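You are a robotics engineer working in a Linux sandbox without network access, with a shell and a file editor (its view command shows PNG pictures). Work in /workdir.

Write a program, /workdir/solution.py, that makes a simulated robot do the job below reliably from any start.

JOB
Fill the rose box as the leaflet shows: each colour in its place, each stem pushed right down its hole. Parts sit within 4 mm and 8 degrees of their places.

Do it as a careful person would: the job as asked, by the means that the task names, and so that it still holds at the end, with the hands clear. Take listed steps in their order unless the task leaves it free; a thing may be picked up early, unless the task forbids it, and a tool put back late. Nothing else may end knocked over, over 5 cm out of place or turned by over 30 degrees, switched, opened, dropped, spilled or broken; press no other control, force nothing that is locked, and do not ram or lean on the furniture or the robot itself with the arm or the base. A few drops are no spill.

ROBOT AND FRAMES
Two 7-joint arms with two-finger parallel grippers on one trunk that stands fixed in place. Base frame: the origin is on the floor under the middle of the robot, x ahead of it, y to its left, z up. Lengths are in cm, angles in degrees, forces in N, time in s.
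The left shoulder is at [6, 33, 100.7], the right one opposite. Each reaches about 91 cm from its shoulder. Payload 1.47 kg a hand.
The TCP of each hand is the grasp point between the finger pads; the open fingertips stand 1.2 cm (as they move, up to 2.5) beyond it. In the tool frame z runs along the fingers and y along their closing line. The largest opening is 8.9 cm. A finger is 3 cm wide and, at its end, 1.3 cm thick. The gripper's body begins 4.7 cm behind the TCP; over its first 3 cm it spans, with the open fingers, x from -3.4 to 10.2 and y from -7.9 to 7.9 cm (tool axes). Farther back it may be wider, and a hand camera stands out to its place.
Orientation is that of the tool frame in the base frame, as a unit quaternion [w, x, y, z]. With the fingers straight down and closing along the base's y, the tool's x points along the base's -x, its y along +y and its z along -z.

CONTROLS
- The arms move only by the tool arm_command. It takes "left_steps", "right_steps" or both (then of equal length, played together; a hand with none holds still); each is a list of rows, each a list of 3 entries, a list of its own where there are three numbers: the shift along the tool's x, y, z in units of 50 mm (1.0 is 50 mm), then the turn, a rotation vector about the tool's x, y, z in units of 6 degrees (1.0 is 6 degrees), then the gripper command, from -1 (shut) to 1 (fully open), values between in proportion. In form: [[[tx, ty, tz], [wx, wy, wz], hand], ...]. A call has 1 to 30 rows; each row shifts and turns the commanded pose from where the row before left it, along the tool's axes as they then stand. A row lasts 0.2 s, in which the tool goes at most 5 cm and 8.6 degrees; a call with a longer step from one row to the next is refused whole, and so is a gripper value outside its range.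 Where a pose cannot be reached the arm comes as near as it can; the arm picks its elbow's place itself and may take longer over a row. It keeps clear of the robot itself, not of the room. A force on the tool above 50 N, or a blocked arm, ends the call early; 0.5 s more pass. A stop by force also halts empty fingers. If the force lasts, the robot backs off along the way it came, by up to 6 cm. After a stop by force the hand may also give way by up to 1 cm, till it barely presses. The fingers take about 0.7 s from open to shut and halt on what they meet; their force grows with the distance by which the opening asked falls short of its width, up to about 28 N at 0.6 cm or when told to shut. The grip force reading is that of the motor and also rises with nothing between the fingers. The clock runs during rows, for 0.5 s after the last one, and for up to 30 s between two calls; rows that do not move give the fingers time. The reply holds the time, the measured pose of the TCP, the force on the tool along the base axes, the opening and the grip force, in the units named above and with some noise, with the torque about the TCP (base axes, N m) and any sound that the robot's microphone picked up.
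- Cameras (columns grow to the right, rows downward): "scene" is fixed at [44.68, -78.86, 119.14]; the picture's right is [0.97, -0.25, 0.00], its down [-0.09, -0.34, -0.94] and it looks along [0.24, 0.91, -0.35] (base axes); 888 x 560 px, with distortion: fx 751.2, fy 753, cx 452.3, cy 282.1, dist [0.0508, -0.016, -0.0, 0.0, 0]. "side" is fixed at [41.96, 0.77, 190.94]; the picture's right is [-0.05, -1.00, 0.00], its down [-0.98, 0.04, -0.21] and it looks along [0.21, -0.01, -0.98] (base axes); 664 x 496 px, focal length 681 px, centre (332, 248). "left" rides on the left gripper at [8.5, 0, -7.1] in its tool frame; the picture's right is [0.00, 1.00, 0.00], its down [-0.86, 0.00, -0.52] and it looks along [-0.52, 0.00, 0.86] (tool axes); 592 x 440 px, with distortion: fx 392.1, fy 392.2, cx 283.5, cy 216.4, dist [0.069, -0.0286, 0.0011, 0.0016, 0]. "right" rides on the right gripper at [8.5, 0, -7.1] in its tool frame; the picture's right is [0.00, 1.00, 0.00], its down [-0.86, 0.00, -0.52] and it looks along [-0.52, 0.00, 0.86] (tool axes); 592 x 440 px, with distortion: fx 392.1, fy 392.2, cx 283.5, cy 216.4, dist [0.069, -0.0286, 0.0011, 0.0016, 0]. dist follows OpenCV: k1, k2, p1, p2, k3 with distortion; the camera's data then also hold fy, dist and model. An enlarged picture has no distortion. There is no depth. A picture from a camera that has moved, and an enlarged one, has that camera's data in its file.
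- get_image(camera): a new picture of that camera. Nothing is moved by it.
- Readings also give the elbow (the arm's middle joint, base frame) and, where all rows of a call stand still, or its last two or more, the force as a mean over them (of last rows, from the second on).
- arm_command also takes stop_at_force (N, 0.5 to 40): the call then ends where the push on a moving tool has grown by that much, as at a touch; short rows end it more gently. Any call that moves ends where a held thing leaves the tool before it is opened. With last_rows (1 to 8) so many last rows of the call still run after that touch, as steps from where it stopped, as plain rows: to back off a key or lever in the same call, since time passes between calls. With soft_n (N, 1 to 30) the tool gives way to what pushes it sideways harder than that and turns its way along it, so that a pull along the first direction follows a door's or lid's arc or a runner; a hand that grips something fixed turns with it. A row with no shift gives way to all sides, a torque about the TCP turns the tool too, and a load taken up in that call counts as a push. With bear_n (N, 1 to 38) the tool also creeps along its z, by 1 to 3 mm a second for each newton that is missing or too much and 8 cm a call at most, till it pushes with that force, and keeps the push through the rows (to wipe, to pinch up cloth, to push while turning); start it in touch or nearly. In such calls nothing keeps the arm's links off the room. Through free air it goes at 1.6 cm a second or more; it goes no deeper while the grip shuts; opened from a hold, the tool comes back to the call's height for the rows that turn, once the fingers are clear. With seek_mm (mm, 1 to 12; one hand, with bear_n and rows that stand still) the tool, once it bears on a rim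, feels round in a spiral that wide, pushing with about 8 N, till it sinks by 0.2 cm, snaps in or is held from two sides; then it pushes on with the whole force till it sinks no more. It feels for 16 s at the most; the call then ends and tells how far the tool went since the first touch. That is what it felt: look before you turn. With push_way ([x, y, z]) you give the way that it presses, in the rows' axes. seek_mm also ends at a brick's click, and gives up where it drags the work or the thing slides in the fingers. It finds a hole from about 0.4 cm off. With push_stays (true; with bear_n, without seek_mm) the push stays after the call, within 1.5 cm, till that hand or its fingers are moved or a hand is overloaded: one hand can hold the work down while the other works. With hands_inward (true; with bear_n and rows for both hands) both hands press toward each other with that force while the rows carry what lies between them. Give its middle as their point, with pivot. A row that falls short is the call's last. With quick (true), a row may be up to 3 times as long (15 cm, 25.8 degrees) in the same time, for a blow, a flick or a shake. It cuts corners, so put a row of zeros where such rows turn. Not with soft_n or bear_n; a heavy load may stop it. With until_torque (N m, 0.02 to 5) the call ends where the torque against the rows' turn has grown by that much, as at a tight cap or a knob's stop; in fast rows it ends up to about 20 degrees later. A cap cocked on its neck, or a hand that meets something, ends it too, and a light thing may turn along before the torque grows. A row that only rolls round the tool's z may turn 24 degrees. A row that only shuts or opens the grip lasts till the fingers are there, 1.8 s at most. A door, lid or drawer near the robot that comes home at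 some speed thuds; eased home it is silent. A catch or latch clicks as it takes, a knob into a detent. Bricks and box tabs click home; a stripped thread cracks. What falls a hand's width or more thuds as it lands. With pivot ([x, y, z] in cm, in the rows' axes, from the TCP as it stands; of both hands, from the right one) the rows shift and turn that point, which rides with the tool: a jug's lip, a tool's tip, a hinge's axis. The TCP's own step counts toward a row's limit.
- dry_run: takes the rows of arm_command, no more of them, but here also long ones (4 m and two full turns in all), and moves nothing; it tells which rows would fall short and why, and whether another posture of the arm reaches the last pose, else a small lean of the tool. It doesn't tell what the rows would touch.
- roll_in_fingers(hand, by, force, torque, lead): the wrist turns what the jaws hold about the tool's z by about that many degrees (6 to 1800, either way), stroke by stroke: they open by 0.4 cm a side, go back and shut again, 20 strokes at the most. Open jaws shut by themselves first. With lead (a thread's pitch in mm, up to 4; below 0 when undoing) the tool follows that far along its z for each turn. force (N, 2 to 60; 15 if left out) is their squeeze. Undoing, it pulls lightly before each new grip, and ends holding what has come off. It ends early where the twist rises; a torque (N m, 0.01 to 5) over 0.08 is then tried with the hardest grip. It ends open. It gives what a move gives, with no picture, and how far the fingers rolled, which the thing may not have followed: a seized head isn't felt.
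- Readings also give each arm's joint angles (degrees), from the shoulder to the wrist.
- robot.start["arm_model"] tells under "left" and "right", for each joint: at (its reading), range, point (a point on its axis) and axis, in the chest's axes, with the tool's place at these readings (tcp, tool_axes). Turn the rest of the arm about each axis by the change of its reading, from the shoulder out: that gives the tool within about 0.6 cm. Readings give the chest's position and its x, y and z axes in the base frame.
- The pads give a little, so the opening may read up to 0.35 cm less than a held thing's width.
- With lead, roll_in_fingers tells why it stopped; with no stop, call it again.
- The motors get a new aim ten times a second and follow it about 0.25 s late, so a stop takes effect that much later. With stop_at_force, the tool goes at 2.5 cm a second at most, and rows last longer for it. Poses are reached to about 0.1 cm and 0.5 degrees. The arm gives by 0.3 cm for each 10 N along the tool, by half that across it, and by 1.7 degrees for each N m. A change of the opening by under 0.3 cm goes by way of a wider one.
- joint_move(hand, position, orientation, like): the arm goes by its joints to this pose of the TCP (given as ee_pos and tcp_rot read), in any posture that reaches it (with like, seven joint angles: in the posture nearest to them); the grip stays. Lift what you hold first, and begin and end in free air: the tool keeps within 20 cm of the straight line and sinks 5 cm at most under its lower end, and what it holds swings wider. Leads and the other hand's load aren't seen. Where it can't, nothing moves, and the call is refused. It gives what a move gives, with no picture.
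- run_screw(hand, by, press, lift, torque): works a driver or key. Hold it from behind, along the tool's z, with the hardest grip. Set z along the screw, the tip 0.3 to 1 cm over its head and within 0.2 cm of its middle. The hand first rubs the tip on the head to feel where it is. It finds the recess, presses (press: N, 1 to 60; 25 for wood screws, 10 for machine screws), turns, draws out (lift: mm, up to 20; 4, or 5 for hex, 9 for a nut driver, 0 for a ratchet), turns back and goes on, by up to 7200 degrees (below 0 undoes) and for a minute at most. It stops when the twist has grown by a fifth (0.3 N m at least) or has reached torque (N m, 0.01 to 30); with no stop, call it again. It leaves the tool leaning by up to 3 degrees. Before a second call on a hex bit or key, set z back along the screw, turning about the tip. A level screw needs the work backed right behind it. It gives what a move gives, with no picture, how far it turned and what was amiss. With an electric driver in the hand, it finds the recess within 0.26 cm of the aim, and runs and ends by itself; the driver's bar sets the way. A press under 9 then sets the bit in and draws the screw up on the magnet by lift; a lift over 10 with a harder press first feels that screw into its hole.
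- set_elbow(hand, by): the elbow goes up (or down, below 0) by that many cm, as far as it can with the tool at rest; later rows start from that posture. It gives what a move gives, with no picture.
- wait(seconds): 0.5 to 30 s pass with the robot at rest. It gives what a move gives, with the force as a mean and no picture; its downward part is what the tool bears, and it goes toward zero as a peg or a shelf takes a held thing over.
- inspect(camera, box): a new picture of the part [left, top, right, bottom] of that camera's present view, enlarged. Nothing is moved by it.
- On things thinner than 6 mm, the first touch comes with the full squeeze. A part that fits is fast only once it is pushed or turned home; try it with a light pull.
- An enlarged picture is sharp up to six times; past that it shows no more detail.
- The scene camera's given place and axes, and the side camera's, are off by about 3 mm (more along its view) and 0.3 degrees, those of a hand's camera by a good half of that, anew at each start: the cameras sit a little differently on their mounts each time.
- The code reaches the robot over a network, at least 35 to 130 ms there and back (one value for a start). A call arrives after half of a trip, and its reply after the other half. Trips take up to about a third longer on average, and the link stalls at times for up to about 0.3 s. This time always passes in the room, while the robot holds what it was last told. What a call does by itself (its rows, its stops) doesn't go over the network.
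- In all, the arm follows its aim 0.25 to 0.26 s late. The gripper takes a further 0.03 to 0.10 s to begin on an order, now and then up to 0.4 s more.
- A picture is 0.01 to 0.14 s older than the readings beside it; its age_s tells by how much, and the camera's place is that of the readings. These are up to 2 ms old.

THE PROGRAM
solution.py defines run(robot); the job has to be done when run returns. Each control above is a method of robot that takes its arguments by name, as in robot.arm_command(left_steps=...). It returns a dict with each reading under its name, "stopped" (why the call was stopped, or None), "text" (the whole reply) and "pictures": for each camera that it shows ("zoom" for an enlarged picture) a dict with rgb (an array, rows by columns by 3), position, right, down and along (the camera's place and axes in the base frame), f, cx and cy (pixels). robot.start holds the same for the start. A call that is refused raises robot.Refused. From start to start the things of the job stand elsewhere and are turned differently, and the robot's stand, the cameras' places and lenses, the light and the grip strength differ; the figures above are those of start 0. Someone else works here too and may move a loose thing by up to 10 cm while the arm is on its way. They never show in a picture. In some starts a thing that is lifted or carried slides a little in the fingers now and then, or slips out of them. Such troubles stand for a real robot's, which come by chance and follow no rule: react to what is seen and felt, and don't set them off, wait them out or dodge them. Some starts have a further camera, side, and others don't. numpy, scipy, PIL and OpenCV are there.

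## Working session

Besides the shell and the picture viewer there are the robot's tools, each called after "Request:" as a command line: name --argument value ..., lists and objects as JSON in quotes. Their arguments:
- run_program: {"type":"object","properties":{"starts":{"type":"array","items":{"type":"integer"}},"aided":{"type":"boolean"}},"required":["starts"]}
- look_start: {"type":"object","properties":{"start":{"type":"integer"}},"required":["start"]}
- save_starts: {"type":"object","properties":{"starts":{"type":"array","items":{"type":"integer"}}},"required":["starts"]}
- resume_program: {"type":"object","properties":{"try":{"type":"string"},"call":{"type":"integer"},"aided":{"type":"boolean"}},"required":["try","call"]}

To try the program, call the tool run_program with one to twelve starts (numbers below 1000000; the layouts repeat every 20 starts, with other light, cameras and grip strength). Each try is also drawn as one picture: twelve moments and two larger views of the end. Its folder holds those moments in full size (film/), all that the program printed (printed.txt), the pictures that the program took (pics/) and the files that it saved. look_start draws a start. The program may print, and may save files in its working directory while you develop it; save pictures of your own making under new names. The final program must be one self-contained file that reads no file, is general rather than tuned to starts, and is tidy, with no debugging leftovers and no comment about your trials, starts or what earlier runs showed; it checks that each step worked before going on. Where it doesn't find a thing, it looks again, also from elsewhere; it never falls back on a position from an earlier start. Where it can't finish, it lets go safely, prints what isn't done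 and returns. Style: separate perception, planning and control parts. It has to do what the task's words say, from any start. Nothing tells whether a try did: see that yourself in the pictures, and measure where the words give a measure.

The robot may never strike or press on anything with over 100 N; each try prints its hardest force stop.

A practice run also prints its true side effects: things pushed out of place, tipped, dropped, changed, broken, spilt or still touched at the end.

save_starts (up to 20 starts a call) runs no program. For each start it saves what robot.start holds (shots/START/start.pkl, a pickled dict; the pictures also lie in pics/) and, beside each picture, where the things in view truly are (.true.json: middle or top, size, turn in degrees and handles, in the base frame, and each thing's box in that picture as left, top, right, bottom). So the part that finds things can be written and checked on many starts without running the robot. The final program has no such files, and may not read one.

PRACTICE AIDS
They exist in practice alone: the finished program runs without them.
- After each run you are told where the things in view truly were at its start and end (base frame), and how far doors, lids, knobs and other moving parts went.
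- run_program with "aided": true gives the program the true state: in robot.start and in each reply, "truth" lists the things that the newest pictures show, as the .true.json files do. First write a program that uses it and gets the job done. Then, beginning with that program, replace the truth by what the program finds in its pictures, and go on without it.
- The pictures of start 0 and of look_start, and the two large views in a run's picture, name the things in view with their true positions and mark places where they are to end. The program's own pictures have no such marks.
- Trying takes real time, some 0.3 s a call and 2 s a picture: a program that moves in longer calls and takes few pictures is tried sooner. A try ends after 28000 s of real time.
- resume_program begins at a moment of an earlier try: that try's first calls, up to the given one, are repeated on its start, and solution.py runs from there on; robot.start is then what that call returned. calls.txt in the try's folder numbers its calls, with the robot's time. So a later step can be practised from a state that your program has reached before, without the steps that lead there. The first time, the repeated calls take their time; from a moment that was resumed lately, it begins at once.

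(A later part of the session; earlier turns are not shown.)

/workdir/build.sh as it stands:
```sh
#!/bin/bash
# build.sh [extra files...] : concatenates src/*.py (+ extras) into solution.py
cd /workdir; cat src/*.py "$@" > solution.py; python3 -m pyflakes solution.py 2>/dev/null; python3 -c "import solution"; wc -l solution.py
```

```bash
cd /workdir && cat src/i_arm.py; cat dev.py x3.py
```

```text
# --------------------------------------------------------------------------------------------
# Control: one arm
# --------------------------------------------------------------------------------------------

ROW_SHIFT, ROW_TURN, MOST_ROWS = 5.0, 6.0, 30
TOUCH_FORCE, PUSH_FORCE = 5, 12


class Arm:
    """An arm with its gripper and camera. aim is the pose that its next rows start from."""

    def __init__(self, robot, hand):
        self.robot, self.hand, self.side = robot, hand, SIDES[hand]
        self.mount, self.white = np.zeros(6), None
        self.grip = 1.0
        self.held = None        # the stem of the gripped rose, in the tool's frame
        self.refuge = None      # the pose in which that rose can be put down again
        self._read(robot.start)
        self.aim = self.pose

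    def _read(self, reply):
        rotation = Rotation.from_quat(np.roll(reply[f"{self.hand}_tcp_rot"], -1)).as_matrix()
        self.pose = Pose(np.array(reply[f"{self.hand}_ee_pos"], float), rotation)
        self.force = np.array(reply[f"{self.hand}_ft_force"], float)
        self.opening = reply[f"{self.hand}_opening"]
        self.stopped = reply.get("stopped")

    def _play(self, rows, **options):
        self._read(self.robot.arm_command(**{f"{self.hand}_steps": rows}, **options))

    def _still(self):
        return [[[0, 0, 0], [0, 0, 0], self.grip]]

    def _rows(self, goal, step):
        shift = goal.position - self.aim.position
        spin = Rotation.from_matrix(self.aim.rotation.T @ goal.rotation).as_rotvec(degrees=True)
        count = int(max(np.linalg.norm(shift) / step, np.linalg.norm(spin) / 8)) + 1
        turned = Rotation.from_rotvec(np.outer(np.arange(count) / count, spin), degrees=True)
        shifts = turned.inv().apply(shift @ self.aim.rotation) / count / ROW_SHIFT
        return [[row.tolist(), (spin / count / ROW_TURN).tolist(), self.grip] for row in shifts]

    def move(self, goal, step=4.0, force=None):
        """Go straight to a pose, gently and only up to a force if given. True if it got there."""
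        distance = np.linalg.norm(goal.position - self.aim.position)
        rows = self._rows(goal, 0.5 if force else step) + self._still()
        for first in range(0, len(rows), MOST_ROWS):
            self._play(rows[first:first + MOST_ROWS], **({"stop_at_force": force} if force else {}))
            if self.stopped:
                break
        error = self.pose.position - goal.position
        if self.stopped or np.linalg.norm(error) > 1.5:
            self.aim = self.pose
            return False
        # Each move lands with its own scatter, so only a share of the error is taken as drift.
        share = 0 if np.linalg.norm(self.force) > 2 else 0.45 if distance < 5 else 0.15
        self.aim = Pose(goal.position + share * error, goal.rotation)
        return True

    def swing(self, goal):
        """Go to a pose by the joints, through free air. True if it got there."""
        quaternion = np.roll(Rotation.from_matrix(goal.rotation).as_quat(), 1)
        try:
            self._read(self.robot.joint_move(
                hand=self.hand, position=goal.position.tolist(), orientation=quaternion.tolist(),
                like=posture(self.side, goal)))
        except self.robot.Refused:
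            return False
        self.aim = self.pose if self.stopped else goal
        return not self.stopped

    def feel_for_hole(self):
        """Circle with the held stem's tip on what it touches, till it sinks into a hole."""
        self._play(self._still(), bear_n=TOUCH_FORCE, seek_mm=8,
                   push_way=(-UP @ self.aim.rotation).tolist())
        self.aim = self.pose

    def rise(self, z):
        if self.aim.position[2] < z:
            self.move(self.aim.at_height(z), step=2)

    def retire(self):
        """Go up and then to the resting pose, out of the other arm's way."""
        rest = rest_pose(self.side)
        if np.linalg.norm(self.aim.position - rest.position) > 1:
            self.rise(rest.position[2] - 3)
            if not self.swing(rest):
                self.move(rest)

    def set_opening(self, width, wait=True):
        self.grip = float(np.clip(2 * width / WIDEST - 1, -1, 1))
        if wait:
            self._play(self._still())

    def take(self, stem, refuge):
        """Shut the fingers on a rose; they open again if what they meet has the wrong width."""
        before = self.opening
        self.set_opening(0)
        self.held, self.refuge = self.pose.to_tool(stem), refuge
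        width = 2 * (HEAD_RADIUS if before > 2 * HEAD_RADIUS else STEM_RADIUS)
        if not self.holds or abs(self.opening - width) > 1:
            self.set_opening(before)

    @property
    def holds(self):
        return self.grip == -1 and self.opening > 0.1

    @property
    def stem(self):
        return self.pose.to_room(self.held)

    def look(self):
        picture = self.robot.get_image(camera=self.hand)["pictures"][self.hand]
        return View(picture, self.mount, self.white)

    def look_from(self, pose):
        self.move(pose)
        return self.look()

    def look_closely(self, point):
        """An enlarged view round a point; the whole view if the point is at or past its edge."""
        view = self.look()
        size = np.array(view.rgb.shape[1::-1])
        middle = view.project(point)
        if not np.all((0 < middle) & (middle < size)):
            return view
        corner = np.clip(middle - size / 6, 0, size * 2 / 3)
        box = np.r_[corner, corner + size / 3].astype(int).tolist()
        return View(self.robot.inspect(camera=self.hand, box=box)["pictures"]["zoom"],
                    self.mount, self.white)


# ===================== development harness =====================
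import pickle as _pk, traceback as _tb, time as _time
_LOG=[]; _F=None; _S={'n':0,'truth':None}
def _p(*a): print(*a,file=_F,flush=True)
def _fmt(x):
    if isinstance(x,View): return 'View#%s'%x.picture.get('_n')
    if isinstance(x,Arm): return x.hand
    if isinstance(x,(Job,Scout,Scene)): return ''
    if isinstance(x,(list,tuple)): return '['+' '.join(_fmt(i) for i in x)+']'
    if isinstance(x,Head): return f'{x.colour}{np.round(x.middle,2)}:{x.score:.2f}'
    if isinstance(x,Box): return f'Box{np.round(x.middle,2)}/{x.yaw:.1f}'
    if isinstance(x,Stem): return f'Stem{np.round(x.tip,2)}{np.round(np.degrees(x.axis[:2]),1)}z{x.axis[2]:.2f}'
    if isinstance(x,Pose): return f'Pose{np.round(x.position,2)}'
    if isinstance(x,dict): return str({k:_fmt(v) for k,v in x.items()})
    if isinstance(x,np.ndarray): return str(np.round(x,2))
    if isinstance(x,float): return '%.2f'%x
    return str(x)
def _wrapf(name):
    if name not in globals(): return
    f=globals()[name]
    def g(*a,**k):
        r=f(*a,**k); _p('   ~',name,_fmt(a[:1]),'->',_fmt(r)); return r
    globals()[name]=g
def _wrapm(cls,name):
    if not hasattr(cls,name): return
    f=getattr(cls,name)
    def g(self,*a,**k):
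        _p('>',name,_fmt(a))
        try: r=f(self,*a,**k)
        except Exception as e: _p('<!',name,repr(e)); raise
        if r is not None and _fmt(r): _p('<',name,_fmt(r))
        return r
    setattr(cls,name,g)
class _Proxy:
    def __init__(s,r): s._r=r; s.start=r.start; s.Refused=r.Refused
    def __getattr__(s,name):
        f=getattr(s._r,name)
        def g(**k):
            drop='_before' in globals() and _before(s._r,name,k)
            _S['n']+=1
            n=_S['n']
            try: r=f(**k)
            except s.Refused as e: _p(n,'REFUSED',name,e); raise
            if drop: r=f(**{drop:[[[0,0,0],[0,0,0],-1]]}); _p('DROPPED')
            if r.get('truth'): _S['truth']=r['truth']
            if name in('get_image','inspect'):
                for p in r['pictures'].values(): p['_n']=n
                a=_S['job'].arms[SIDES[k['camera']]]; sc=_S['job'].scene
                _LOG.append(dict(n=n,hand=k['camera'],zoom=name=='inspect',mount=a.mount,white=a.white,pose=(a.pose.position,a.pose.rotation),box=sc and (sc.box.middle,sc.box.yaw),truth=r.get('truth')))
                if r.get('truth') and name=='get_image':
                    t=[t for t in r['truth'] if t['name'].endswith('rose') and t['tilt']>4]
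                    if t: _p('   T',n,[(t['name'][0],t['centre'],t['yaw'],t['tilt']) for t in t])
            elif name=='dry_run': _p(n,'dry_run',r['text'][:300].replace('\n',' '))
            else:
                h=k.get('hand') or ('left' if 'left_steps' in k else 'right')
                snd=[l for l in r['text'].split('\n') if 'sound' in l.lower() or 'heard' in l.lower() or 'thud' in l or 'click' in l]
                st=r.get('stopped'); st=st and ('FORCE' if 'as much as' in st else st[:150])
                _p(n,h[0],name[:5],r['clock'],r[h+'_ee_pos'],'F',r[h+'_ft_force'],'op',r[h+'_opening'],r[h+'_finger_force'],'j',r[h+'_joint angles'] if name=='joint_move' else r[h+'_joint angles'][6],st or '',*snd)
            return r
        return g
_run=run
def run(robot):
    global _F
    _F=open('log.txt','w'); np.set_printoptions(precision=2,suppress=True,linewidth=200)
    for n in 'fit_box find_box foam_height calibrate find_heads read_leaflet measure_stem head_spin find_fallen seated_head'.split(): _wrapf(n)
    for n in 'survey search_box search_leaflet choose_rose count_all look_for_fallen search_lost'.split(): _wrapm(Scout,n)
    for n in 'pick bring_over follow_box sight_stem insert let_go fill push_home recover pick_fallen hand_over free_hands put_down'.split(): _wrapm(Job,n)
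    _wrapm(Scene,'carry_height')
    init=Scout.__init__
    def init2(self,r): init(self,r); _S['job']=self
    Scout.__init__=init2
    try: _run(_Proxy(robot))
    except Exception: _p(_tb.format_exc()); print(_tb.format_exc()[-600:])
    finally: _pk.dump(_LOG,open('log.pkl','wb'))

# deliberate drops while carrying
_D={'rng':None,'todo':None,'hole':None}
_bring=Job.bring_over
def _bring2(self,arm,number):
    if _D['rng'] is None:
        _D['rng']=np.random.default_rng(int(abs(arm.robot.start['left_ee_pos'][0])*1000+arm.robot.start['pictures']['left']['f']*10)+SEED)
        _D['todo']=set(_D['rng'].choice(8,NDROP,replace=False))
    _D['hole']=number if number in _D['todo'] else None
    _D['todo'].discard(number)
    _bring(self,arm,number)
Job.bring_over=_bring2
def _before(robot,name,k):
    if name!='arm_command' or _D['hole'] is None: return
    key='left_steps' if 'left_steps' in k else 'right_steps'
    rows=k[key]
    if rows[0][2]!=-1 or len(rows)<4 or np.hypot(*(_S['job'].arms[SIDES[key[:-6]]].aim.rotation@rows[0][0])[:2])<.2: return
    r=_D['rng'].integers(max(len(rows)-5,0),len(rows)-2)
    for row in rows[r:]: row[2]=0.3
    _D['hole']=None
    return key
SEED=0; NDROP=3
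```

```bash
cd /workdir && cat src/j_job.py
```

```text
# --------------------------------------------------------------------------------------------
# Control: looking round
# --------------------------------------------------------------------------------------------

class Trouble(Exception):
    """A step did not work."""


class Scout:
    """Moves the hands' cameras about to find the things and keep the scene up to date."""

    def __init__(self, arms):
        self.arms = arms
        self.scene = None

    def survey(self):
        for arm in self.arms.values():
            arm.retire()
        box = self.search_box(self.arms.values())
        views = []
        for arm in sorted(self.arms.values(), key=lambda arm: abs(arm.aim.position[1])):
            poses = calibration_poses(arm.side, box) + stand_poses(arm.side, box)[:1]
            views += [(arm.hand, arm.look_from(pose)) for pose in poses]
        box, mounts = calibrate(views, box)
        self.scene = Scene(box, box)
        for arm in self.arms.values():
            arm.mount = mounts[arm.hand]
            arm.white = np.median([view.white for hand, view in views if hand == arm.hand], axis=0)
            self.count_stand(arm, arm.look())
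        self.scene.stand_holes = [head.middle for head in self.scene.stock]
        self.scene.pattern = self.search_leaflet([view for _, view in views])
        return self.scene

    def search_box(self, arms):
        for poses in zip(*(box_search_poses(arm.side) for arm in arms)):
            for arm, pose in zip(arms, poses):
                view = arm.look_from(pose)
                z = self.scene.box.foam_z if self.scene else foam_height(view)
                box = z and find_box(view, z)
                if box:
                    return box
                arm.retire()
        raise Trouble("the box was not found")

    def search_leaflet(self, views):
        readings = [read_leaflet(view) for view in views]
        for arm in self.arms.values():
            for pose in leaflet_poses(arm.side, self.scene.box):
                if not any(readings):
                    readings.append(read_leaflet(arm.look_from(pose)))
                    arm.retire()
        if not any(readings):
            raise Trouble("the leaflet could not be read")
        return Counter(tuple(reading) for reading in readings if reading).most_common(1)[0][0]

    def look_at_head(self, arm, middle):
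        """The head that a hand sees below it where one should stand, or None."""
        view, box = arm.look(), self.scene.box
        if not box.covers(middle):
            return next(iter(find_heads(view, middle, 2.0, least=0.55)), None)
        self.scene.box = fit_box(view, box) or box
        return seated_head(view, self.scene.box, level_distance(box.holes, middle).argmin())

    def count_stand(self, arm, view):
        """Note anew the roses that stand beside the box on an arm's side."""
        scene = self.scene

        def beside_box(head):
            return (scene.side_of(head.middle) == arm.side
                    and not scene.box.covers(head.middle, BOX_HALF + 1.5))

        around = at_height(arm.pose.position + 4 * heading(-arm.side * HAND_YAW),
                           scene.box.foam_z + STAND_TIP_HEIGHT + HEAD_MIDDLE)
        scene.stock = ([head for head in scene.stock if not beside_box(head)]
                       + [head for head in find_heads(view, around, 16) if beside_box(head)])

    def count_all(self):
        """Note anew the roses in the stands and in the box's open holes."""
        scene = self.scene
        scene.stock, scene.covered = [], []
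        for arm in self.arms.values():
            self.arms[-arm.side].retire()
            view = arm.look_from(half_box_pose(arm.side, scene.box))
            scene.box = fit_box(view, scene.box) or scene.box
            empty, _ = match_holes(view, scene.box, 0.8)
            for number in scene.open_holes:
                if scene.side_of(scene.box.holes[number]) == arm.side and number not in empty:
                    head = seated_head(view, scene.box, number)
                    if head:
                        scene.stock.append(head)
                    else:
                        scene.covered.append(number)
            self.count_stand(arm, arm.look_from(stand_poses(arm.side, scene.first_box)[0]))

    def choose_rose(self, number):
        """The nearest rose of a hole's colour, looking again if none is known on its side."""
        scene = self.scene
        hole = scene.box.holes[number]
        for side in (scene.side_of(hole), -scene.side_of(hole)):
            for pose in [None] + stand_poses(side, scene.first_box):
                if pose:
                    self.count_stand(self.arms[side], self.arms[side].look_from(pose))
                heads = [head for head in scene.stock if head.colour == scene.pattern[number]
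                         and scene.side_of(head.middle) == side]
                if heads:
                    return min(heads, key=lambda head: level_distance(head.middle, hole))
        return None

    def look_for_fallen(self, spot, colour):
        """The stem of a loose rose near a spot, checked by a second look straight at it."""
        for least in (0.35, 0.55):
            arm = self.arms[self.scene.side_of(spot)]
            self.arms[-arm.side].retire()
            views = [arm.look_from(pose) for pose in spot_poses(arm.side, spot, self.scene.box)]
            stem = find_fallen(views, colour, self.scene.box, least)
            if not stem:
                return None
            spot = stem.point(STEM_LENGTH / 2)
        return stem

    def search_lost(self, place, colour):
        """The stem of a rose that got away; None if it stands in a hole or is not found."""
        stem = self.look_for_fallen(place, colour)
        if not stem:
            self.count_all()
        for spot in search_spots(place):
            if stem or len(self.scene.stock) >= len(self.scene.open_holes):
                break
            stem = self.look_for_fallen(spot, colour)
        return stem


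# --------------------------------------------------------------------------------------------
# Control: the job
# --------------------------------------------------------------------------------------------

TRIES = 4
ATTEMPTS = 8
MOST_TWIST = 11                 # more would bring the fingers against the neighbouring heads


class Job:
    def __init__(self, arms):
        self.arms = arms
        self.scout = Scout(arms)
        self.scene = self.scout.survey()
        self.marks = {}         # by hole and side: a view of the first grip, and the stem in it
        self.lost_at = None     # where a rose got away

    def lost(self, place, what):
        self.lost_at = place
        return Trouble(what)

    def carry(self, arm, goal, step=3.0, force=None):
        arrived = arm.move(goal, step, force)
        self.check_hold(arm)
        return arrived

    def check_hold(self, arm):
        if not arm.holds:
            raise self.lost(arm.pose.position, "the rose slipped out of the fingers")

    def let_go(self, arm):
        arm.set_opening(RELEASE_OPENING if arm.opening > PINCH_OPENING else PINCH_OPENING)
        arm.rise(self.scene.box.foam_z - STEM_LENGTH + GRIP_LENGTH + VIEW_LIFT)

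    # ---- Picking

    def pick(self, head, number):
        """Grip a standing rose, with the other hand ready to watch. Gives the arm."""
        scene = self.scene
        arm = self.arms[scene.side_of(head.middle)]
        yaw = (scene.box if scene.box.covers(head.middle) else scene.first_box).yaw
        scene.stock = [other for other in scene.stock if other is not head]
        arm.set_opening(APPROACH_OPENING, wait=False)
        arm.move(grip_pose(arm.side, head.middle, yaw).raised(VIEW_LIFT))
        self.watch(arm, number)
        seen = self.scout.look_at_head(arm, head.middle)
        if not seen or seen.colour != head.colour:
            raise self.lost(head.middle, f"the {head.colour} rose is no longer where it stood")
        grip = grip_pose(arm.side, seen.middle, yaw)
        if (arm.move(grip.raised(4.5)) and arm.move(grip.raised(0.5), force=TOUCH_FORCE)
                and arm.move(grip)):
            arm.take(Stem(arm.pose.position - GRIP_LENGTH * UP, UP), refuge=grip)
        if not arm.holds:
            raise self.lost(head.middle, f"the {head.colour} rose could not be gripped")
        if (number, arm.side) not in self.marks:
            self.marks[number, arm.side] = arm.look(), arm.stem
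        return arm

    def watch(self, arm, number, attempt=0):
        watcher = self.arms[-arm.side]
        watcher.set_opening(WIDEST, wait=False)
        watcher.move(watch_pose(watcher.side, self.scene.box, number, attempt))

    # ---- Placing

    def tip_pose(self, arm, number, height):
        """The pose that holds the stem upright with its tip at a height over its hole."""
        box = self.scene.box
        return upright_pose(arm.held, working_rotation(arm.side, box.yaw),
                            box.holes[number] + height * UP)

    def depth(self, arm):
        return self.scene.box.foam_z - arm.stem.tip[2]

    def lift(self, arm, height):
        if height + self.depth(arm) > 0.3:
            self.carry(arm, arm.aim.raised(height + self.depth(arm)), step=1.5)

    def bring_over(self, arm, number):
        height = self.scene.carry_height(arm.stem.tip, self.scene.box.holes[number])
        self.lift(arm, height)
        self.carry(arm, self.tip_pose(arm, number, height))

    def follow_box(self, arm):
        """Take the rose aside while the other hand finds where the box stands now."""
        self.lift(arm, CARRY_HEIGHT)
        self.carry(arm, waiting_pose(arm.side, arm.held, self.scene.first_box, 30))
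        self.scene.box = self.scout.search_box([self.arms[-arm.side]])
        self.arms[-arm.side].retire()

    def sight_stem(self, arm, number):
        """Hold the stem close over its hole and measure how it lies in the fingers."""
        for _ in range(TRIES):
            goal = self.tip_pose(arm, number, HOVER_HEIGHT)
            if np.linalg.norm(goal.position - arm.aim.position) > 0.5:
                if not self.carry(arm, goal, force=TOUCH_FORCE):
                    return False
            near = arm.look()
            box = fit_box(near, self.scene.box)
            if not box:
                self.follow_box(arm)
                return False
            self.scene.box = box
            side = self.arms[-arm.side].look_closely(box.holes[number] + 3.5 * UP)
            guess = arm.stem
            stem = measure_stem(*(anchored(view, box, number) or view for view in (near, side)), guess)
            if not stem:
                self.carry(arm, arm.aim)
                return False
            arm.held = arm.pose.to_tool(stem)
            if np.linalg.norm(stem.tip - guess.tip) < 0.6 and angle_between(stem.axis, guess.axis) < 3:
                return True
        return False

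    def insert(self, arm, number):
        """Feel the stem into its hole. Tells whether it went in."""
        for height in (1.2, 0.7):
            self.carry(arm, self.tip_pose(arm, number, height))
        self.carry(arm, self.tip_pose(arm, number, -2), force=TOUCH_FORCE)
        return self.depth(arm) > 1.2

    def place(self, arm, number):
        """Get the held rose's stem into its hole, unless it stands there already."""
        if level_distance(arm.stem.tip, self.scene.box.holes[number]) < 1:
            return
        for attempt in range(TRIES):
            if attempt:
                self.watch(arm, number, attempt)
            self.bring_over(arm, number)
            if self.sight_stem(arm, number) and self.insert(arm, number):
                return
        raise Trouble("the stem did not find its hole")

    def push_home(self, arm, number):
        """Push the stem right down and turn back any spin. Tells whether both are done."""
        free = self.carry(arm, self.tip_pose(arm, number, -STEM_LENGTH - 1.5), force=PUSH_FORCE)
        home = not free and self.depth(arm) > STEM_LENGTH - 0.6
        spin = head_spin(*self.marks[number, arm.side], arm.look())
        if abs(spin) > 2:
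            twist = turn(UP, -np.clip(spin, -MOST_TWIST, MOST_TWIST))
            self.carry(arm, Pose(arm.aim.position, twist @ arm.aim.rotation))
        return home and abs(spin) <= MOST_TWIST

    def confirm(self, arm, number):
        """The head in a hole, as the hand sees it from above."""
        seat = self.scene.box.seats[number]
        head = self.scout.look_at_head(arm, seat)
        if not head or head.colour != self.scene.pattern[number]:
            raise self.lost(seat, "the rose is not seen in its hole")
        return head

    # ---- A rose that got away

    def pick_fallen(self, stem):
        """Grip a loose rose wherever there is room, and lift it. Gives the arm."""
        safe = self.scene.box.foam_z + SAFE_HEIGHT
        for side, grip, opening in plan_fallen_grips(stem, self.scene)[:3 * TRIES]:
            arm = self.arms[side]
            self.arms[-side].retire()
            arm.set_opening(opening)
            arm.rise(safe)
            if arm.swing(grip.backed(4).at_height(safe)):
                break
        else:
            raise Trouble("the fallen rose is out of the fingers' reach")
        if arm.move(grip.backed(4), force=TOUCH_FORCE) and not arm.move(grip, force=TOUCH_FORCE):
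            arm.move(arm.aim.backed(0.2))
        if np.linalg.norm(arm.pose.position - grip.position) < 0.7:
            arm.take(stem, refuge=grip)
        if not arm.holds:
            raise self.lost(stem.tip, "the fallen rose could not be gripped")
        self.carry(arm, arm.aim.at_height(safe), step=1.5)
        return arm

    def hand_over(self, giver):
        """Let the other hand take by its head a rose that is held by its stem. Gives that arm."""
        taker, box = self.arms[-giver.side], self.scene.box
        giving, taking = handover_poses(giver.side, giver.held, box)
        taker.set_opening(WIDEST)
        ready = giver.swing(giving) and giver.move(giving)
        self.check_hold(giver)
        if (ready and taker.swing(taking.backed(9)) and taker.move(taking.backed(5))
                and taker.move(taking, force=TOUCH_FORCE)):
            held = taking.to_tool(giver.stem)
            taker.take(giver.stem, refuge=waiting_pose(taker.side, held, box, 42, TABLE_HEIGHT))
        if not taker.holds:
            taker.move(taker.aim.backed(9))
            raise self.lost(taking.position, "the other hand did not get the rose")
        giver.set_opening(PINCH_OPENING)
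        giver.move(giver.aim.backed(9))
        giver.retire()
        return taker

    def recover(self, number):
        """Find the rose that got away and, if it has fallen over, stand it in its hole."""
        place, colour = self.lost_at, self.scene.pattern[number]
        self.lost_at = None
        stem = self.scout.search_lost(place, colour)
        if stem:
            arm = self.pick_fallen(stem)
            self.scene.covered = []
            if arm.opening < PINCH_OPENING:
                arm = self.hand_over(arm)
            arm.swing(waiting_pose(arm.side, arm.held, self.scene.box, 12))
            self.check_hold(arm)
            self.watch(arm, number)
            self.place(arm, number)
            self.let_go(arm)
            self.scene.stock.append(Head(self.scene.box.seats[number], colour))
        for arm in self.arms.values():
            arm.retire()

    def put_down(self, arm):
        """Lower a held rose where it came from, till it rests on something, and let it go."""
        safe = self.scene.box.foam_z + SAFE_HEIGHT
        arm.rise(safe)
        self.arms[-arm.side].retire()
        arm.swing(arm.refuge.at_height(safe))
        floor = arm.refuge.position[2]
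        arm.move(arm.aim.at_height(floor - 0.5), force=TOUCH_FORCE)
        if arm.holds and arm.pose.position[2] > floor + 2:
            arm.feel_for_hole()
            arm.move(arm.aim.at_height(floor - 0.5), force=TOUCH_FORCE)
        self.lost_at = arm.pose.position
        self.let_go(arm)

    def free_hands(self):
        """Put down a rose that is still held, and bring the open hands up clear of everything."""
        for arm in self.arms.values():
            if arm.holds:
                self.put_down(arm)
            arm.rise(self.scene.box.foam_z + SAFE_HEIGHT - 4)
            arm.set_opening(WIDEST)

    # ---- The whole

    def fill(self, number):
        """Work on a hole till its rose is home, starting afresh after each step that fails."""
        for _ in range(ATTEMPTS):
            try:
                if self.lost_at is not None:
                    self.recover(number)
                if number in self.scene.covered:
                    print(f"Hole {number + 1}: something covers it.")
                    break
                head = self.scout.choose_rose(number)
                if not head:
                    print(f"Hole {number + 1}: no {self.scene.pattern[number]} rose was found.")
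                    break
                arm = self.pick(head, number)
                self.place(arm, number)
                done = self.push_home(arm, number)
                self.let_go(arm)
                head = self.confirm(arm, number)
                if done:
                    return True
                self.scene.stock.append(head)
            except Trouble as trouble:
                print(f"Hole {number + 1}: {trouble}.")
                self.free_hands()
        return False

    def fill_all(self):
        """Gives the holes that are not done."""
        undone = []
        for number in FILLING_ORDER:
            if not self.fill(number):
                undone.append(number)
            self.lost_at = None
            self.scene.open_holes.remove(number)
            seat = self.scene.box.seats[number]
            self.scene.stock = [head for head in self.scene.stock
                                if level_distance(head.middle, seat) > HEAD_RADIUS]
        return undone


def run(robot):
    arms = {side: Arm(robot, hand) for hand, side in SIDES.items()}
    try:
        undone = Job(arms).fill_all()
    except Trouble as trouble:
        print(f"Not begun: {trouble}.")
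        undone = FILLING_ORDER
    for arm in arms.values():
        arm.retire()
    if undone:
        print("Not done: holes", ", ".join(str(number + 1) for number in sorted(undone)))
    else:
        print("The box is filled.")
```

```bash
cd /workdir && ./build.sh dev.py x3.py && ls runs | tail -5
```

```text
1545 solution.py
014_start24
014_start26
014_start28
015_start2
015_start6
```

Request:
run_program --starts '[6,3,9]' --aided true

```text
start 6: the program ran to its end; ended at 855 s after 558 calls; force stops 0; side effects: none; picture: runs/016_start6/film.png
truly, at the start (base frame, cm): rose box middle [64.8, 0.2, 78.3], turned -90.0 degrees; red rose middle [60.8, -27.3, 79.7], turned -90.0 degrees; pink rose middle [60.8, 20.2, 79.7], turned -90.0 degrees; white rose middle [68.8, 20.2, 79.7], turned -90.0 degrees; pink rose middle [68.8, -19.8, 79.7], turned -90.0 degrees; pink rose middle [68.8, 27.7, 79.7], turned -90.0 degrees; white rose middle [60.8, -19.8, 79.7], turned -90.0 degrees; pink rose middle [68.8, -27.3, 79.7], turned -90.0 degrees; red rose middle [60.8, 27.7, 79.7], turned -90.0 degrees
truly, at the end (base frame, cm): rose box middle [64.9, 0.2, 78.3], turned -90.0 degrees; red rose middle [61.7, -9.4, 80.5], turned -90.0 degrees; pink rose middle [68.1, 3.4, 80.5], turned -88.0 degrees; white rose middle [61.7, 3.3, 80.5], turned -144.0 degrees; pink rose middle [68.1, -9.4, 80.5], turned -91.0 degrees; pink rose middle [61.0, 7.1, 85.2], turned -26.0 degrees; white rose middle [68.1, -3.0, 80.5], turned -90.0 degrees; pink rose middle [61.7, -3.0, 80.5], turned -91.0 degrees; red rose middle [68.1, 9.8, 80.5], turned -89.0 degrees; flower stand middle [64.8, 23.9, 77.5], turned -90.0 degrees; flower stand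 middle [64.8, -23.6, 77.5], turned -90.0 degrees; rose box project board middle [64.8, 0.2, 74.4], turned -90.0 degrees
Hole 2: the rose slipped out of the fingers.
Hole 6: the rose slipped out of the fingers.
Hole 6: the other hand did not get the rose.
Hole 5: the rose slipped out of the fingers.
Hole 5: the other hand did not get the rose.
Hole 5: the other hand did not get the rose.
Hole 5: the other hand did not get the rose.
Hole 5: the other hand did not get the rose.
Hole 5: the other hand did not get the rose.
Hole 5: the other hand did not get the rose.
Hole 5: the other hand did not get the rose.
Not done: holes 5

start 3: the program ran to its end; ended at 442 s after 331 calls; force stops 0; side effects: none; picture: runs/016_start3/film.png
truly, at the start (base frame, cm): rose box middle [65.7, 0.1, 78.3], turned -90.0 degrees; red rose middle [61.9, -27.4, 79.7], turned -90.0 degrees; pink rose middle [61.6, 20.1, 79.7], turned -90.0 degrees; white rose middle [69.6, 20.2, 79.7], turned -90.0 degrees; pink rose middle [69.8, -19.8, 79.7], turned -90.0 degrees; pink rose middle [69.6, 27.7, 79.7], turned -90.0 degrees; white rose middle [61.8, -19.9, 79.7], turned -90.0 degrees; pink rose middle [69.9, -27.3, 79.7], turned -90.0 degrees; red rose middle [61.6, 27.6, 79.7], turned -90.0 degrees
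truly, at the end (base frame, cm): rose box middle [65.7, 0.2, 78.3], turned -90.0 degrees; red rose middle [62.6, -9.4, 80.5], turned -92.0 degrees; pink rose middle [69.0, 3.4, 80.5], turned -90.0 degrees; white rose middle [62.6, 3.4, 80.5], turned -89.0 degrees; pink rose middle [69.0, -9.4, 80.5], turned -90.0 degrees; pink rose middle [62.5, 9.8, 80.5], turned -89.0 degrees; white rose middle [69.0, -3.0, 80.5], turned -91.0 degrees; pink rose middle [62.5, -3.0, 80.5], turned -90.0 degrees; red rose middle [69.0, 9.8, 80.5], turned -29.0 degrees; flower stand middle [65.6, 23.9, 77.5], turned -90.0 degrees; flower stand middle [65.9, -23.6, 77.5], turned -90.0 degrees; rose box project board middle [65.7, 0.1, 74.4], turned -90.0 degrees
Hole 1: the rose slipped out of the fingers.
Hole 4: the rose slipped out of the fingers.
Hole 8: the rose slipped out of the fingers.
The box is filled.

start 9: the program ran to its end; ended at 1106 s after 741 calls; force stops 0; side effects: none; picture: runs/016_start9/film.png
truly, at the start (base frame, cm): rose box middle [70.5, 0.1, 78.3], turned -94.0 degrees; red rose middle [64.8, -27.1, 79.7], turned -94.0 degrees; pink rose middle [67.8, 20.3, 79.7], turned -94.0 degrees; white rose middle [75.8, 19.8, 79.7], turned -94.0 degrees; pink rose middle [73.2, -20.2, 79.7], turned -94.0 degrees; pink rose middle [76.3, 27.2, 79.7], turned -94.0 degrees; white rose middle [65.2, -19.6, 79.7], turned -94.0 degrees; pink rose middle [72.7, -27.6, 79.7], turned -94.0 degrees; red rose middle [68.3, 27.8, 79.7], turned -94.0 degrees; flower stand middle [72.0, 23.8, 77.5], turned -94.0 degrees
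truly, at the end (base frame, cm): rose box middle [70.5, 0.1, 78.3], turned -94.0 degrees; red rose middle [66.7, -9.3, 80.5], turned -94.0 degrees; pink rose middle [74.0, 3.1, 80.5], turned -94.0 degrees; white rose middle [67.5, 3.5, 80.5], turned 42.0 degrees; pink rose middle [71.2, -16.6, 76.6], turned -102.0 degrees; pink rose middle [67.2, -3.0, 80.5], turned -80.0 degrees; white rose middle [73.6, -3.4, 80.5], turned -94.0 degrees; pink rose middle [73.2, -9.7, 80.5], turned -94.0 degrees; red rose middle [74.4, 9.4, 80.5], turned -91.0 degrees; flower stand middle [69.0, -23.6, 77.5], turned -94.0 degrees; flower stand middle [72.1, 23.8, 77.5], turned -94.0 degrees
Hole 1: the rose slipped out of the fingers.
Hole 1: the red rose is no longer where it stood.
Hole 1: the other hand did not get the rose.
Hole 1: the other hand did not get the rose.
Hole 1: the other hand did not get the rose.
Hole 4: the rose slipped out of the fingers.
Hole 6: the rose slipped out of the fingers.
Hole 5: no pink rose was found.
Not done: holes 5
```

```bash
cd /workdir && grep -n "hand_over" runs/016_start6/log.txt | head -30; awk '/> hand_over/{c++} c==2' runs/016_start6/log.txt | head -30 | cut -c1-260
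```

```text
88:> hand_over [right]
99:< hand_over left
416:> hand_over [left]
420:<! hand_over Trouble('the other hand did not get the rose')
461:> hand_over [left]
472:< hand_over right
574:> hand_over [left]
578:<! hand_over Trouble('the other hand did not get the rose')
619:> hand_over [left]
623:<! hand_over Trouble('the other hand did not get the rose')
664:> hand_over [left]
668:<! hand_over Trouble('the other hand did not get the rose')
710:> hand_over [left]
714:<! hand_over Trouble('the other hand did not get the rose')
756:> hand_over [left]
760:<! hand_over Trouble('the other hand did not get the rose')
802:> hand_over [left]
806:<! hand_over Trouble('the other hand did not get the rose')
847:> hand_over [left]
851:<! hand_over Trouble('the other hand did not get the rose')
> hand_over [left]
256 r arm_c 330.2 [50.01, -29.97, 103.0] F [0.0, 0.0, 0.8] op 8.88 0.1 j 122.4 
257 REFUSED joint_move it found no way there; nothing moved
258 r arm_c 331.6 [48.42, -31.79, 111.8] F [-0.2, 0.6, 0.1] op 8.88 0.0 j 122.6 
<! hand_over Trouble('the other hand did not get the rose')
<! recover Trouble('the other hand did not get the rose')
> free_hands []
> put_down [left]
259 r joint 332.8 [50.02, -29.97, 102.99] F [-0.3, 0.2, 0.1] op 8.88 0.0 j [-18.4, -15.8, 15.4, 125.4, 17.9, 61.1, 122.4] 
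260 l joint 333.9 [59.43, 3.09, 100.14] F [-0.3, 0.4, 0.6] op 0.58 27.1 j [45.2, 7.7, -12.8, 115.3, -42.0, 28.8, 61.6] 
261 l arm_c 339.5 [59.4, 3.11, 89.02] F [-0.2, 0.1, 1.1] op 0.58 27.1 j 81.5 FORCE
> let_go [left]
262 l arm_c 340.5 [59.4, 3.12, 89.01] F [-0.2, 0.0, 0.0] op 2.41 0.1 j 81.5 
263 l arm_c 341.8 [59.3, 3.14, 94.22] F [-0.1, 0.0, -0.3] op 2.41 0.0 j 71.4 
264 l arm_c 342.8 [59.33, 3.08, 96.08] F [0.4, -0.2, -0.6] op 2.41 0.0 j 68.0 
265 l arm_c 344.0 [59.33, 3.1, 96.16] F [-0.1, -0.2, 0.1] op 8.88 0.1 j 68.0 
266 r arm_c 344.7 [50.02, -30.0, 103.01] F [-0.4, 0.7, 0.6] op 8.88 0.1 j 122.4 
> recover [5]
> search_lost [[59.4   3.11 89.02] white]
> look_for_fallen [[59.4   3.11 89.02] white]
267 l arm_c 349.1 [57.94, 4.51, 96.11] F [0.3, 0.3, -0.2] op 8.88 0.1 j 152.8 
   T 268 [('w', [60.4, 3.4, 85.5], 13.0, 180)]
269 l arm_c 350.5 [49.33, 5.27, 96.03] F [-0.1, -0.4, 0.4] op 8.88 0.1 j 160.6 
   T 270 [('w', [60.4, 3.4, 85.5], 13.0, 180)]
271 l arm_c 352.0 [57.51, 13.12, 96.35] F [-0.4, -0.2, 0.1] op 8.88 0.1 j 143.8 
   T 272 [('w', [60.4, 3.4, 85.5], 13.0, 180)]
   ~ find_fallen [[View#268 View#270 View#272]] -> Stem[60.42  3.2  89.86][-1.1  2.3]z-1.00
273 l arm_c 356.7 [59.09, 4.6, 96.15] F [-1.1, -1.3, 0.3] op 8.88 0.0 j 151.7 
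   T 274 [('w', [60.4, 3.4, 85.5], 13.0, 180)]
275 l arm_c 358.2 [50.49, 5.49, 96.21] F [0.0, 0.3, 0.3] op 8.88 0.1 j 159.1 
```

View /workdir/runs/016_start6/film.png

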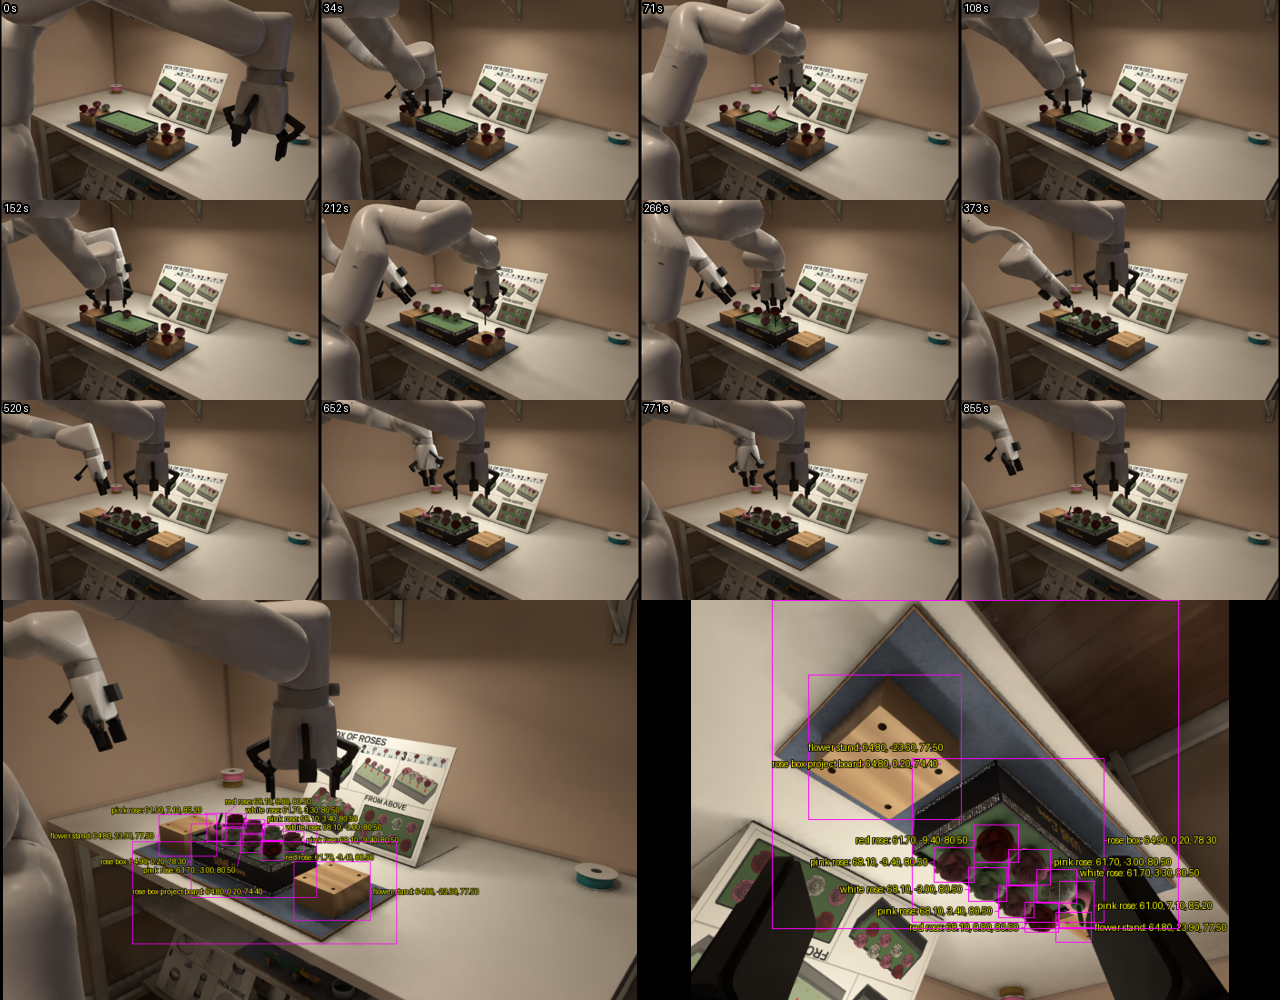

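```bash
cd /workdir && for s in 6 3 9; do echo == $s; grep -n -E "pick_fallen|hand_over|REFUSED|joint " runs/016_start$s/log.txt | grep -E -A4 "> pick_fallen" | cut -c1-200 | head -60; done
```

```text
== 6
79:> pick_fallen [Stem[69.49 -3.68 88.45][-3.6 34.1]z-0.80]
82:56 r joint 74.1 [67.07, -2.55, 100.09] F [-0.9, 1.0, 0.3] op 2.36 0.1 j [34.7, 26.1, -6.5, 84.3, -11.6, 49.3, 92.5] 
87:< pick_fallen right
88:> hand_over [right]
90:62 r joint 87.9 [61.97, -3.5, 101.09] F [0.0, -0.1, 0.0] op 0.6 27.2 j [-32.9, 38.6, 51.8, 101.0, 64.9, 58.0, 57.6] 
--
407:> pick_fallen [Stem[60.51  2.98 89.82][0.7 2.5]z-1.00]
410:251 l joint 319.6 [56.88, 3.02, 100.12] F [-1.6, 0.4, 0.2] op 2.36 0.0 j [29.2, 3.9, 5.6, 119.2, -46.6, 30.7, 66.1] 
415:< pick_fallen left
416:> hand_over [left]
418:257 REFUSED joint_move it found no way there; nothing moved
--
452:> pick_fallen [Stem[60.43  3.21 89.86][-0.9  1.6]z-1.00]
455:281 l joint 368.9 [56.71, 3.27, 100.06] F [-0.6, 0.7, -0.2] op 2.35 0.0 j [43.4, 3.5, -9.0, 119.8, -45.2, 30.2, 66.5] 
460:< pick_fallen left
461:> hand_over [left]
463:287 l joint 383.1 [61.86, 3.55, 101.28] F [-0.1, -0.5, 0.0] op 0.56 27.4 j [-38.6, 44.5, 60.1, 101.7, 60.0, 54.3, 58.8] 
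--
565:> pick_fallen [Stem[61.22  4.36 88.75][-6.4 37.1]z-0.75]
568:354 l joint 490.2 [60.95, 5.73, 100.17] F [0.3, 0.0, -0.5] op 2.36 0.0 j [26.4, 28.6, 0.0, 72.6, 0.0, 78.8, -54.0] 
573:< pick_fallen left
574:> hand_over [left]
576:360 REFUSED joint_move it found no way there; nothing moved
--
610:> pick_fallen [Stem[61.43  4.27 89.03][-6.4 35.4]z-0.78]
613:384 l joint 543.0 [60.38, 5.56, 100.16] F [-0.6, -0.2, -0.6] op 2.41 0.2 j [26.7, 20.7, 1.7, 86.3, -4.9, 65.9, -40.3] 
618:< pick_fallen left
619:> hand_over [left]
621:390 REFUSED joint_move it found no way there; nothing moved
--
655:> pick_fallen [Stem[61.46  4.41 88.81][-5.4 35.9]z-0.77]
658:414 l joint 596.4 [60.47, 5.66, 100.09] F [-0.3, 0.3, -0.8] op 2.35 0.1 j [27.1, 20.8, 1.0, 86.2, -4.3, 65.9, -42.6] 
663:< pick_fallen left
664:> hand_over [left]
666:420 REFUSED joint_move it found no way there; nothing moved
--
701:> pick_fallen [Stem[61.34  4.67 89.02][-0.4 30.3]z-0.85]
704:445 l joint 651.6 [61.5, 6.56, 100.09] F [0.5, 0.3, 0.1] op 2.42 0.1 j [20.4, 27.0, 3.1, 75.9, 6.6, 75.4, -69.3] 
709:< pick_fallen left
710:> hand_over [left]
712:451 REFUSED joint_move it found no way there; nothing moved
--
747:> pick_fallen [Stem[60.91  4.19 88.55][ 0.4 41.1]z-0.70]
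750:476 l joint 711.8 [60.88, 5.62, 100.11] F [0.3, 0.0, 0.7] op 2.37 0.1 j [25.3, 28.8, 1.7, 72.3, -0.7, 79.1, -63.5] 
755:< pick_fallen left
756:> hand_over [left]
758:482 REFUSED joint_move it found no way there; nothing moved
--
793:> pick_fallen [Stem[60.56  4.39 89.06][ 2.8 32.8]z-0.82]
796:507 l joint 771.3 [60.71, 5.6, 100.14] F [-0.5, -0.2, 0.0] op 2.36 0.0 j [26.2, 28.0, 0.6, 73.7, -0.3, 78.2, -68.0] 
801:< pick_fallen left
802:> hand_over [left]
804:513 REFUSED joint_move it found no way there; nothing moved
--
838:> pick_fallen [Stem[60.47  4.48 88.98][ 7.6 29.8]z-0.84]
841:537 l joint 823.9 [60.91, 6.37, 100.13] F [0.1, -0.5, 1.4] op 2.46 0.0 j [21.3, 25.8, 2.4, 77.6, 7.0, 74.8, -82.0] 
846:< pick_fallen left
847:> hand_over [left]
849:543 REFUSED joint_move it found no way there; nothing moved
== 3
114:> pick_fallen [Stem[62.43 -1.73 82.01][ 3.7 56.2]z0.18]
116:74 l joint 97.8 [49.91, 30.02, 102.95] F [-1.1, 0.8, -0.1] op 8.87 0.1 j [-21.3, -16.0, 18.0, 125.4, 18.8, 61.5, 121.6] 
118:76 r joint 101.1 [62.47, -0.43, 99.93] F [0.3, 0.5, -0.6] op 2.34 0.0 j [27.3, 33.0, 0.8, 67.6, 5.9, 74.6, 120.6] 
123:< pick_fallen right
124:> hand_over [right]
== 9
173:> pick_fallen [Stem[63.79 15.98 83.5 ][-2.8  3.2]z-1.00]
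176:115 l joint 152.1 [64.31, 19.7, 100.0] F [-0.4, -0.1, 0.2] op 2.44 0.0 j [-16.9, 30.3, 21.2, 79.7, 29.5, 79.5, -100.6] 
181:< pick_fallen left
182:> hand_over [left]
184:121 REFUSED joint_move it found no way there; nothing moved
--
219:> pick_fallen [Stem[63.57 16.25 83.45][-2.9  3. ]z-1.00]
222:146 l joint 208.7 [64.19, 20.54, 100.12] F [0.7, 0.5, -0.4] op 2.39 0.1 j [-20.1, 32.0, 21.4, 79.9, 36.1, 82.2, -105.4] 
228:< pick_fallen left
229:> hand_over [left]
231:153 REFUSED joint_move it found no way there; nothing moved
--
266:> pick_fallen [Stem[63.31 16.06 83.51][-2.8  3.4]z-1.00]
269:178 l joint 268.9 [63.75, 19.17, 100.04] F [0.3, -0.3, 0.2] op 2.37 0.0 j [-9.2, 26.1, 14.4, 82.2, 26.2, 77.2, -96.8] 
274:< pick_fallen left
275:> hand_over [left]
277:184 REFUSED joint_move it found no way there; nothing moved
--
313:> pick_fallen [Stem[63.17 16.16 83.5 ][-3.1  4.3]z-1.00]
316:210 l joint 326.0 [60.2, 17.45, 100.0] F [0.4, 0.3, 0.3] op 2.37 0.1 j [-2.6, -1.8, 18.2, 126.6, 7.2, 23.3, -15.0] 
321:< pick_fallen left
322:> hand_over [left]
324:216 l joint 343.7 [67.46, 3.72, 101.24] F [-0.2, 0.1, 1.0] op 0.56 27.5 j [-25.9, 48.5, 46.8, 86.1, 62.4, 61.9, 60.7] 
--
983:> pick_fallen [Stem[65.81 -3.27 88.86][-0.7 32. ]z-0.83]
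986:660 r joint 1001.2 [64.17, -2.04, 100.03] F [0.1, 0.2, -0.7] op 2.35 0.0 j [27.1, 26.3, 4.4, 80.8, -11.4, 59.7, 102.0] 
991:< pick_fallen right
992:> hand_over [right]
994:666 r joint 1013.8 [67.82, -3.86, 101.19] F [-0.3, -0.1, -0.1] op 0.61 27.3 j [-25.1, 48.8, 45.8, 85.0, 62.5, 62.7, 60.8] 
```

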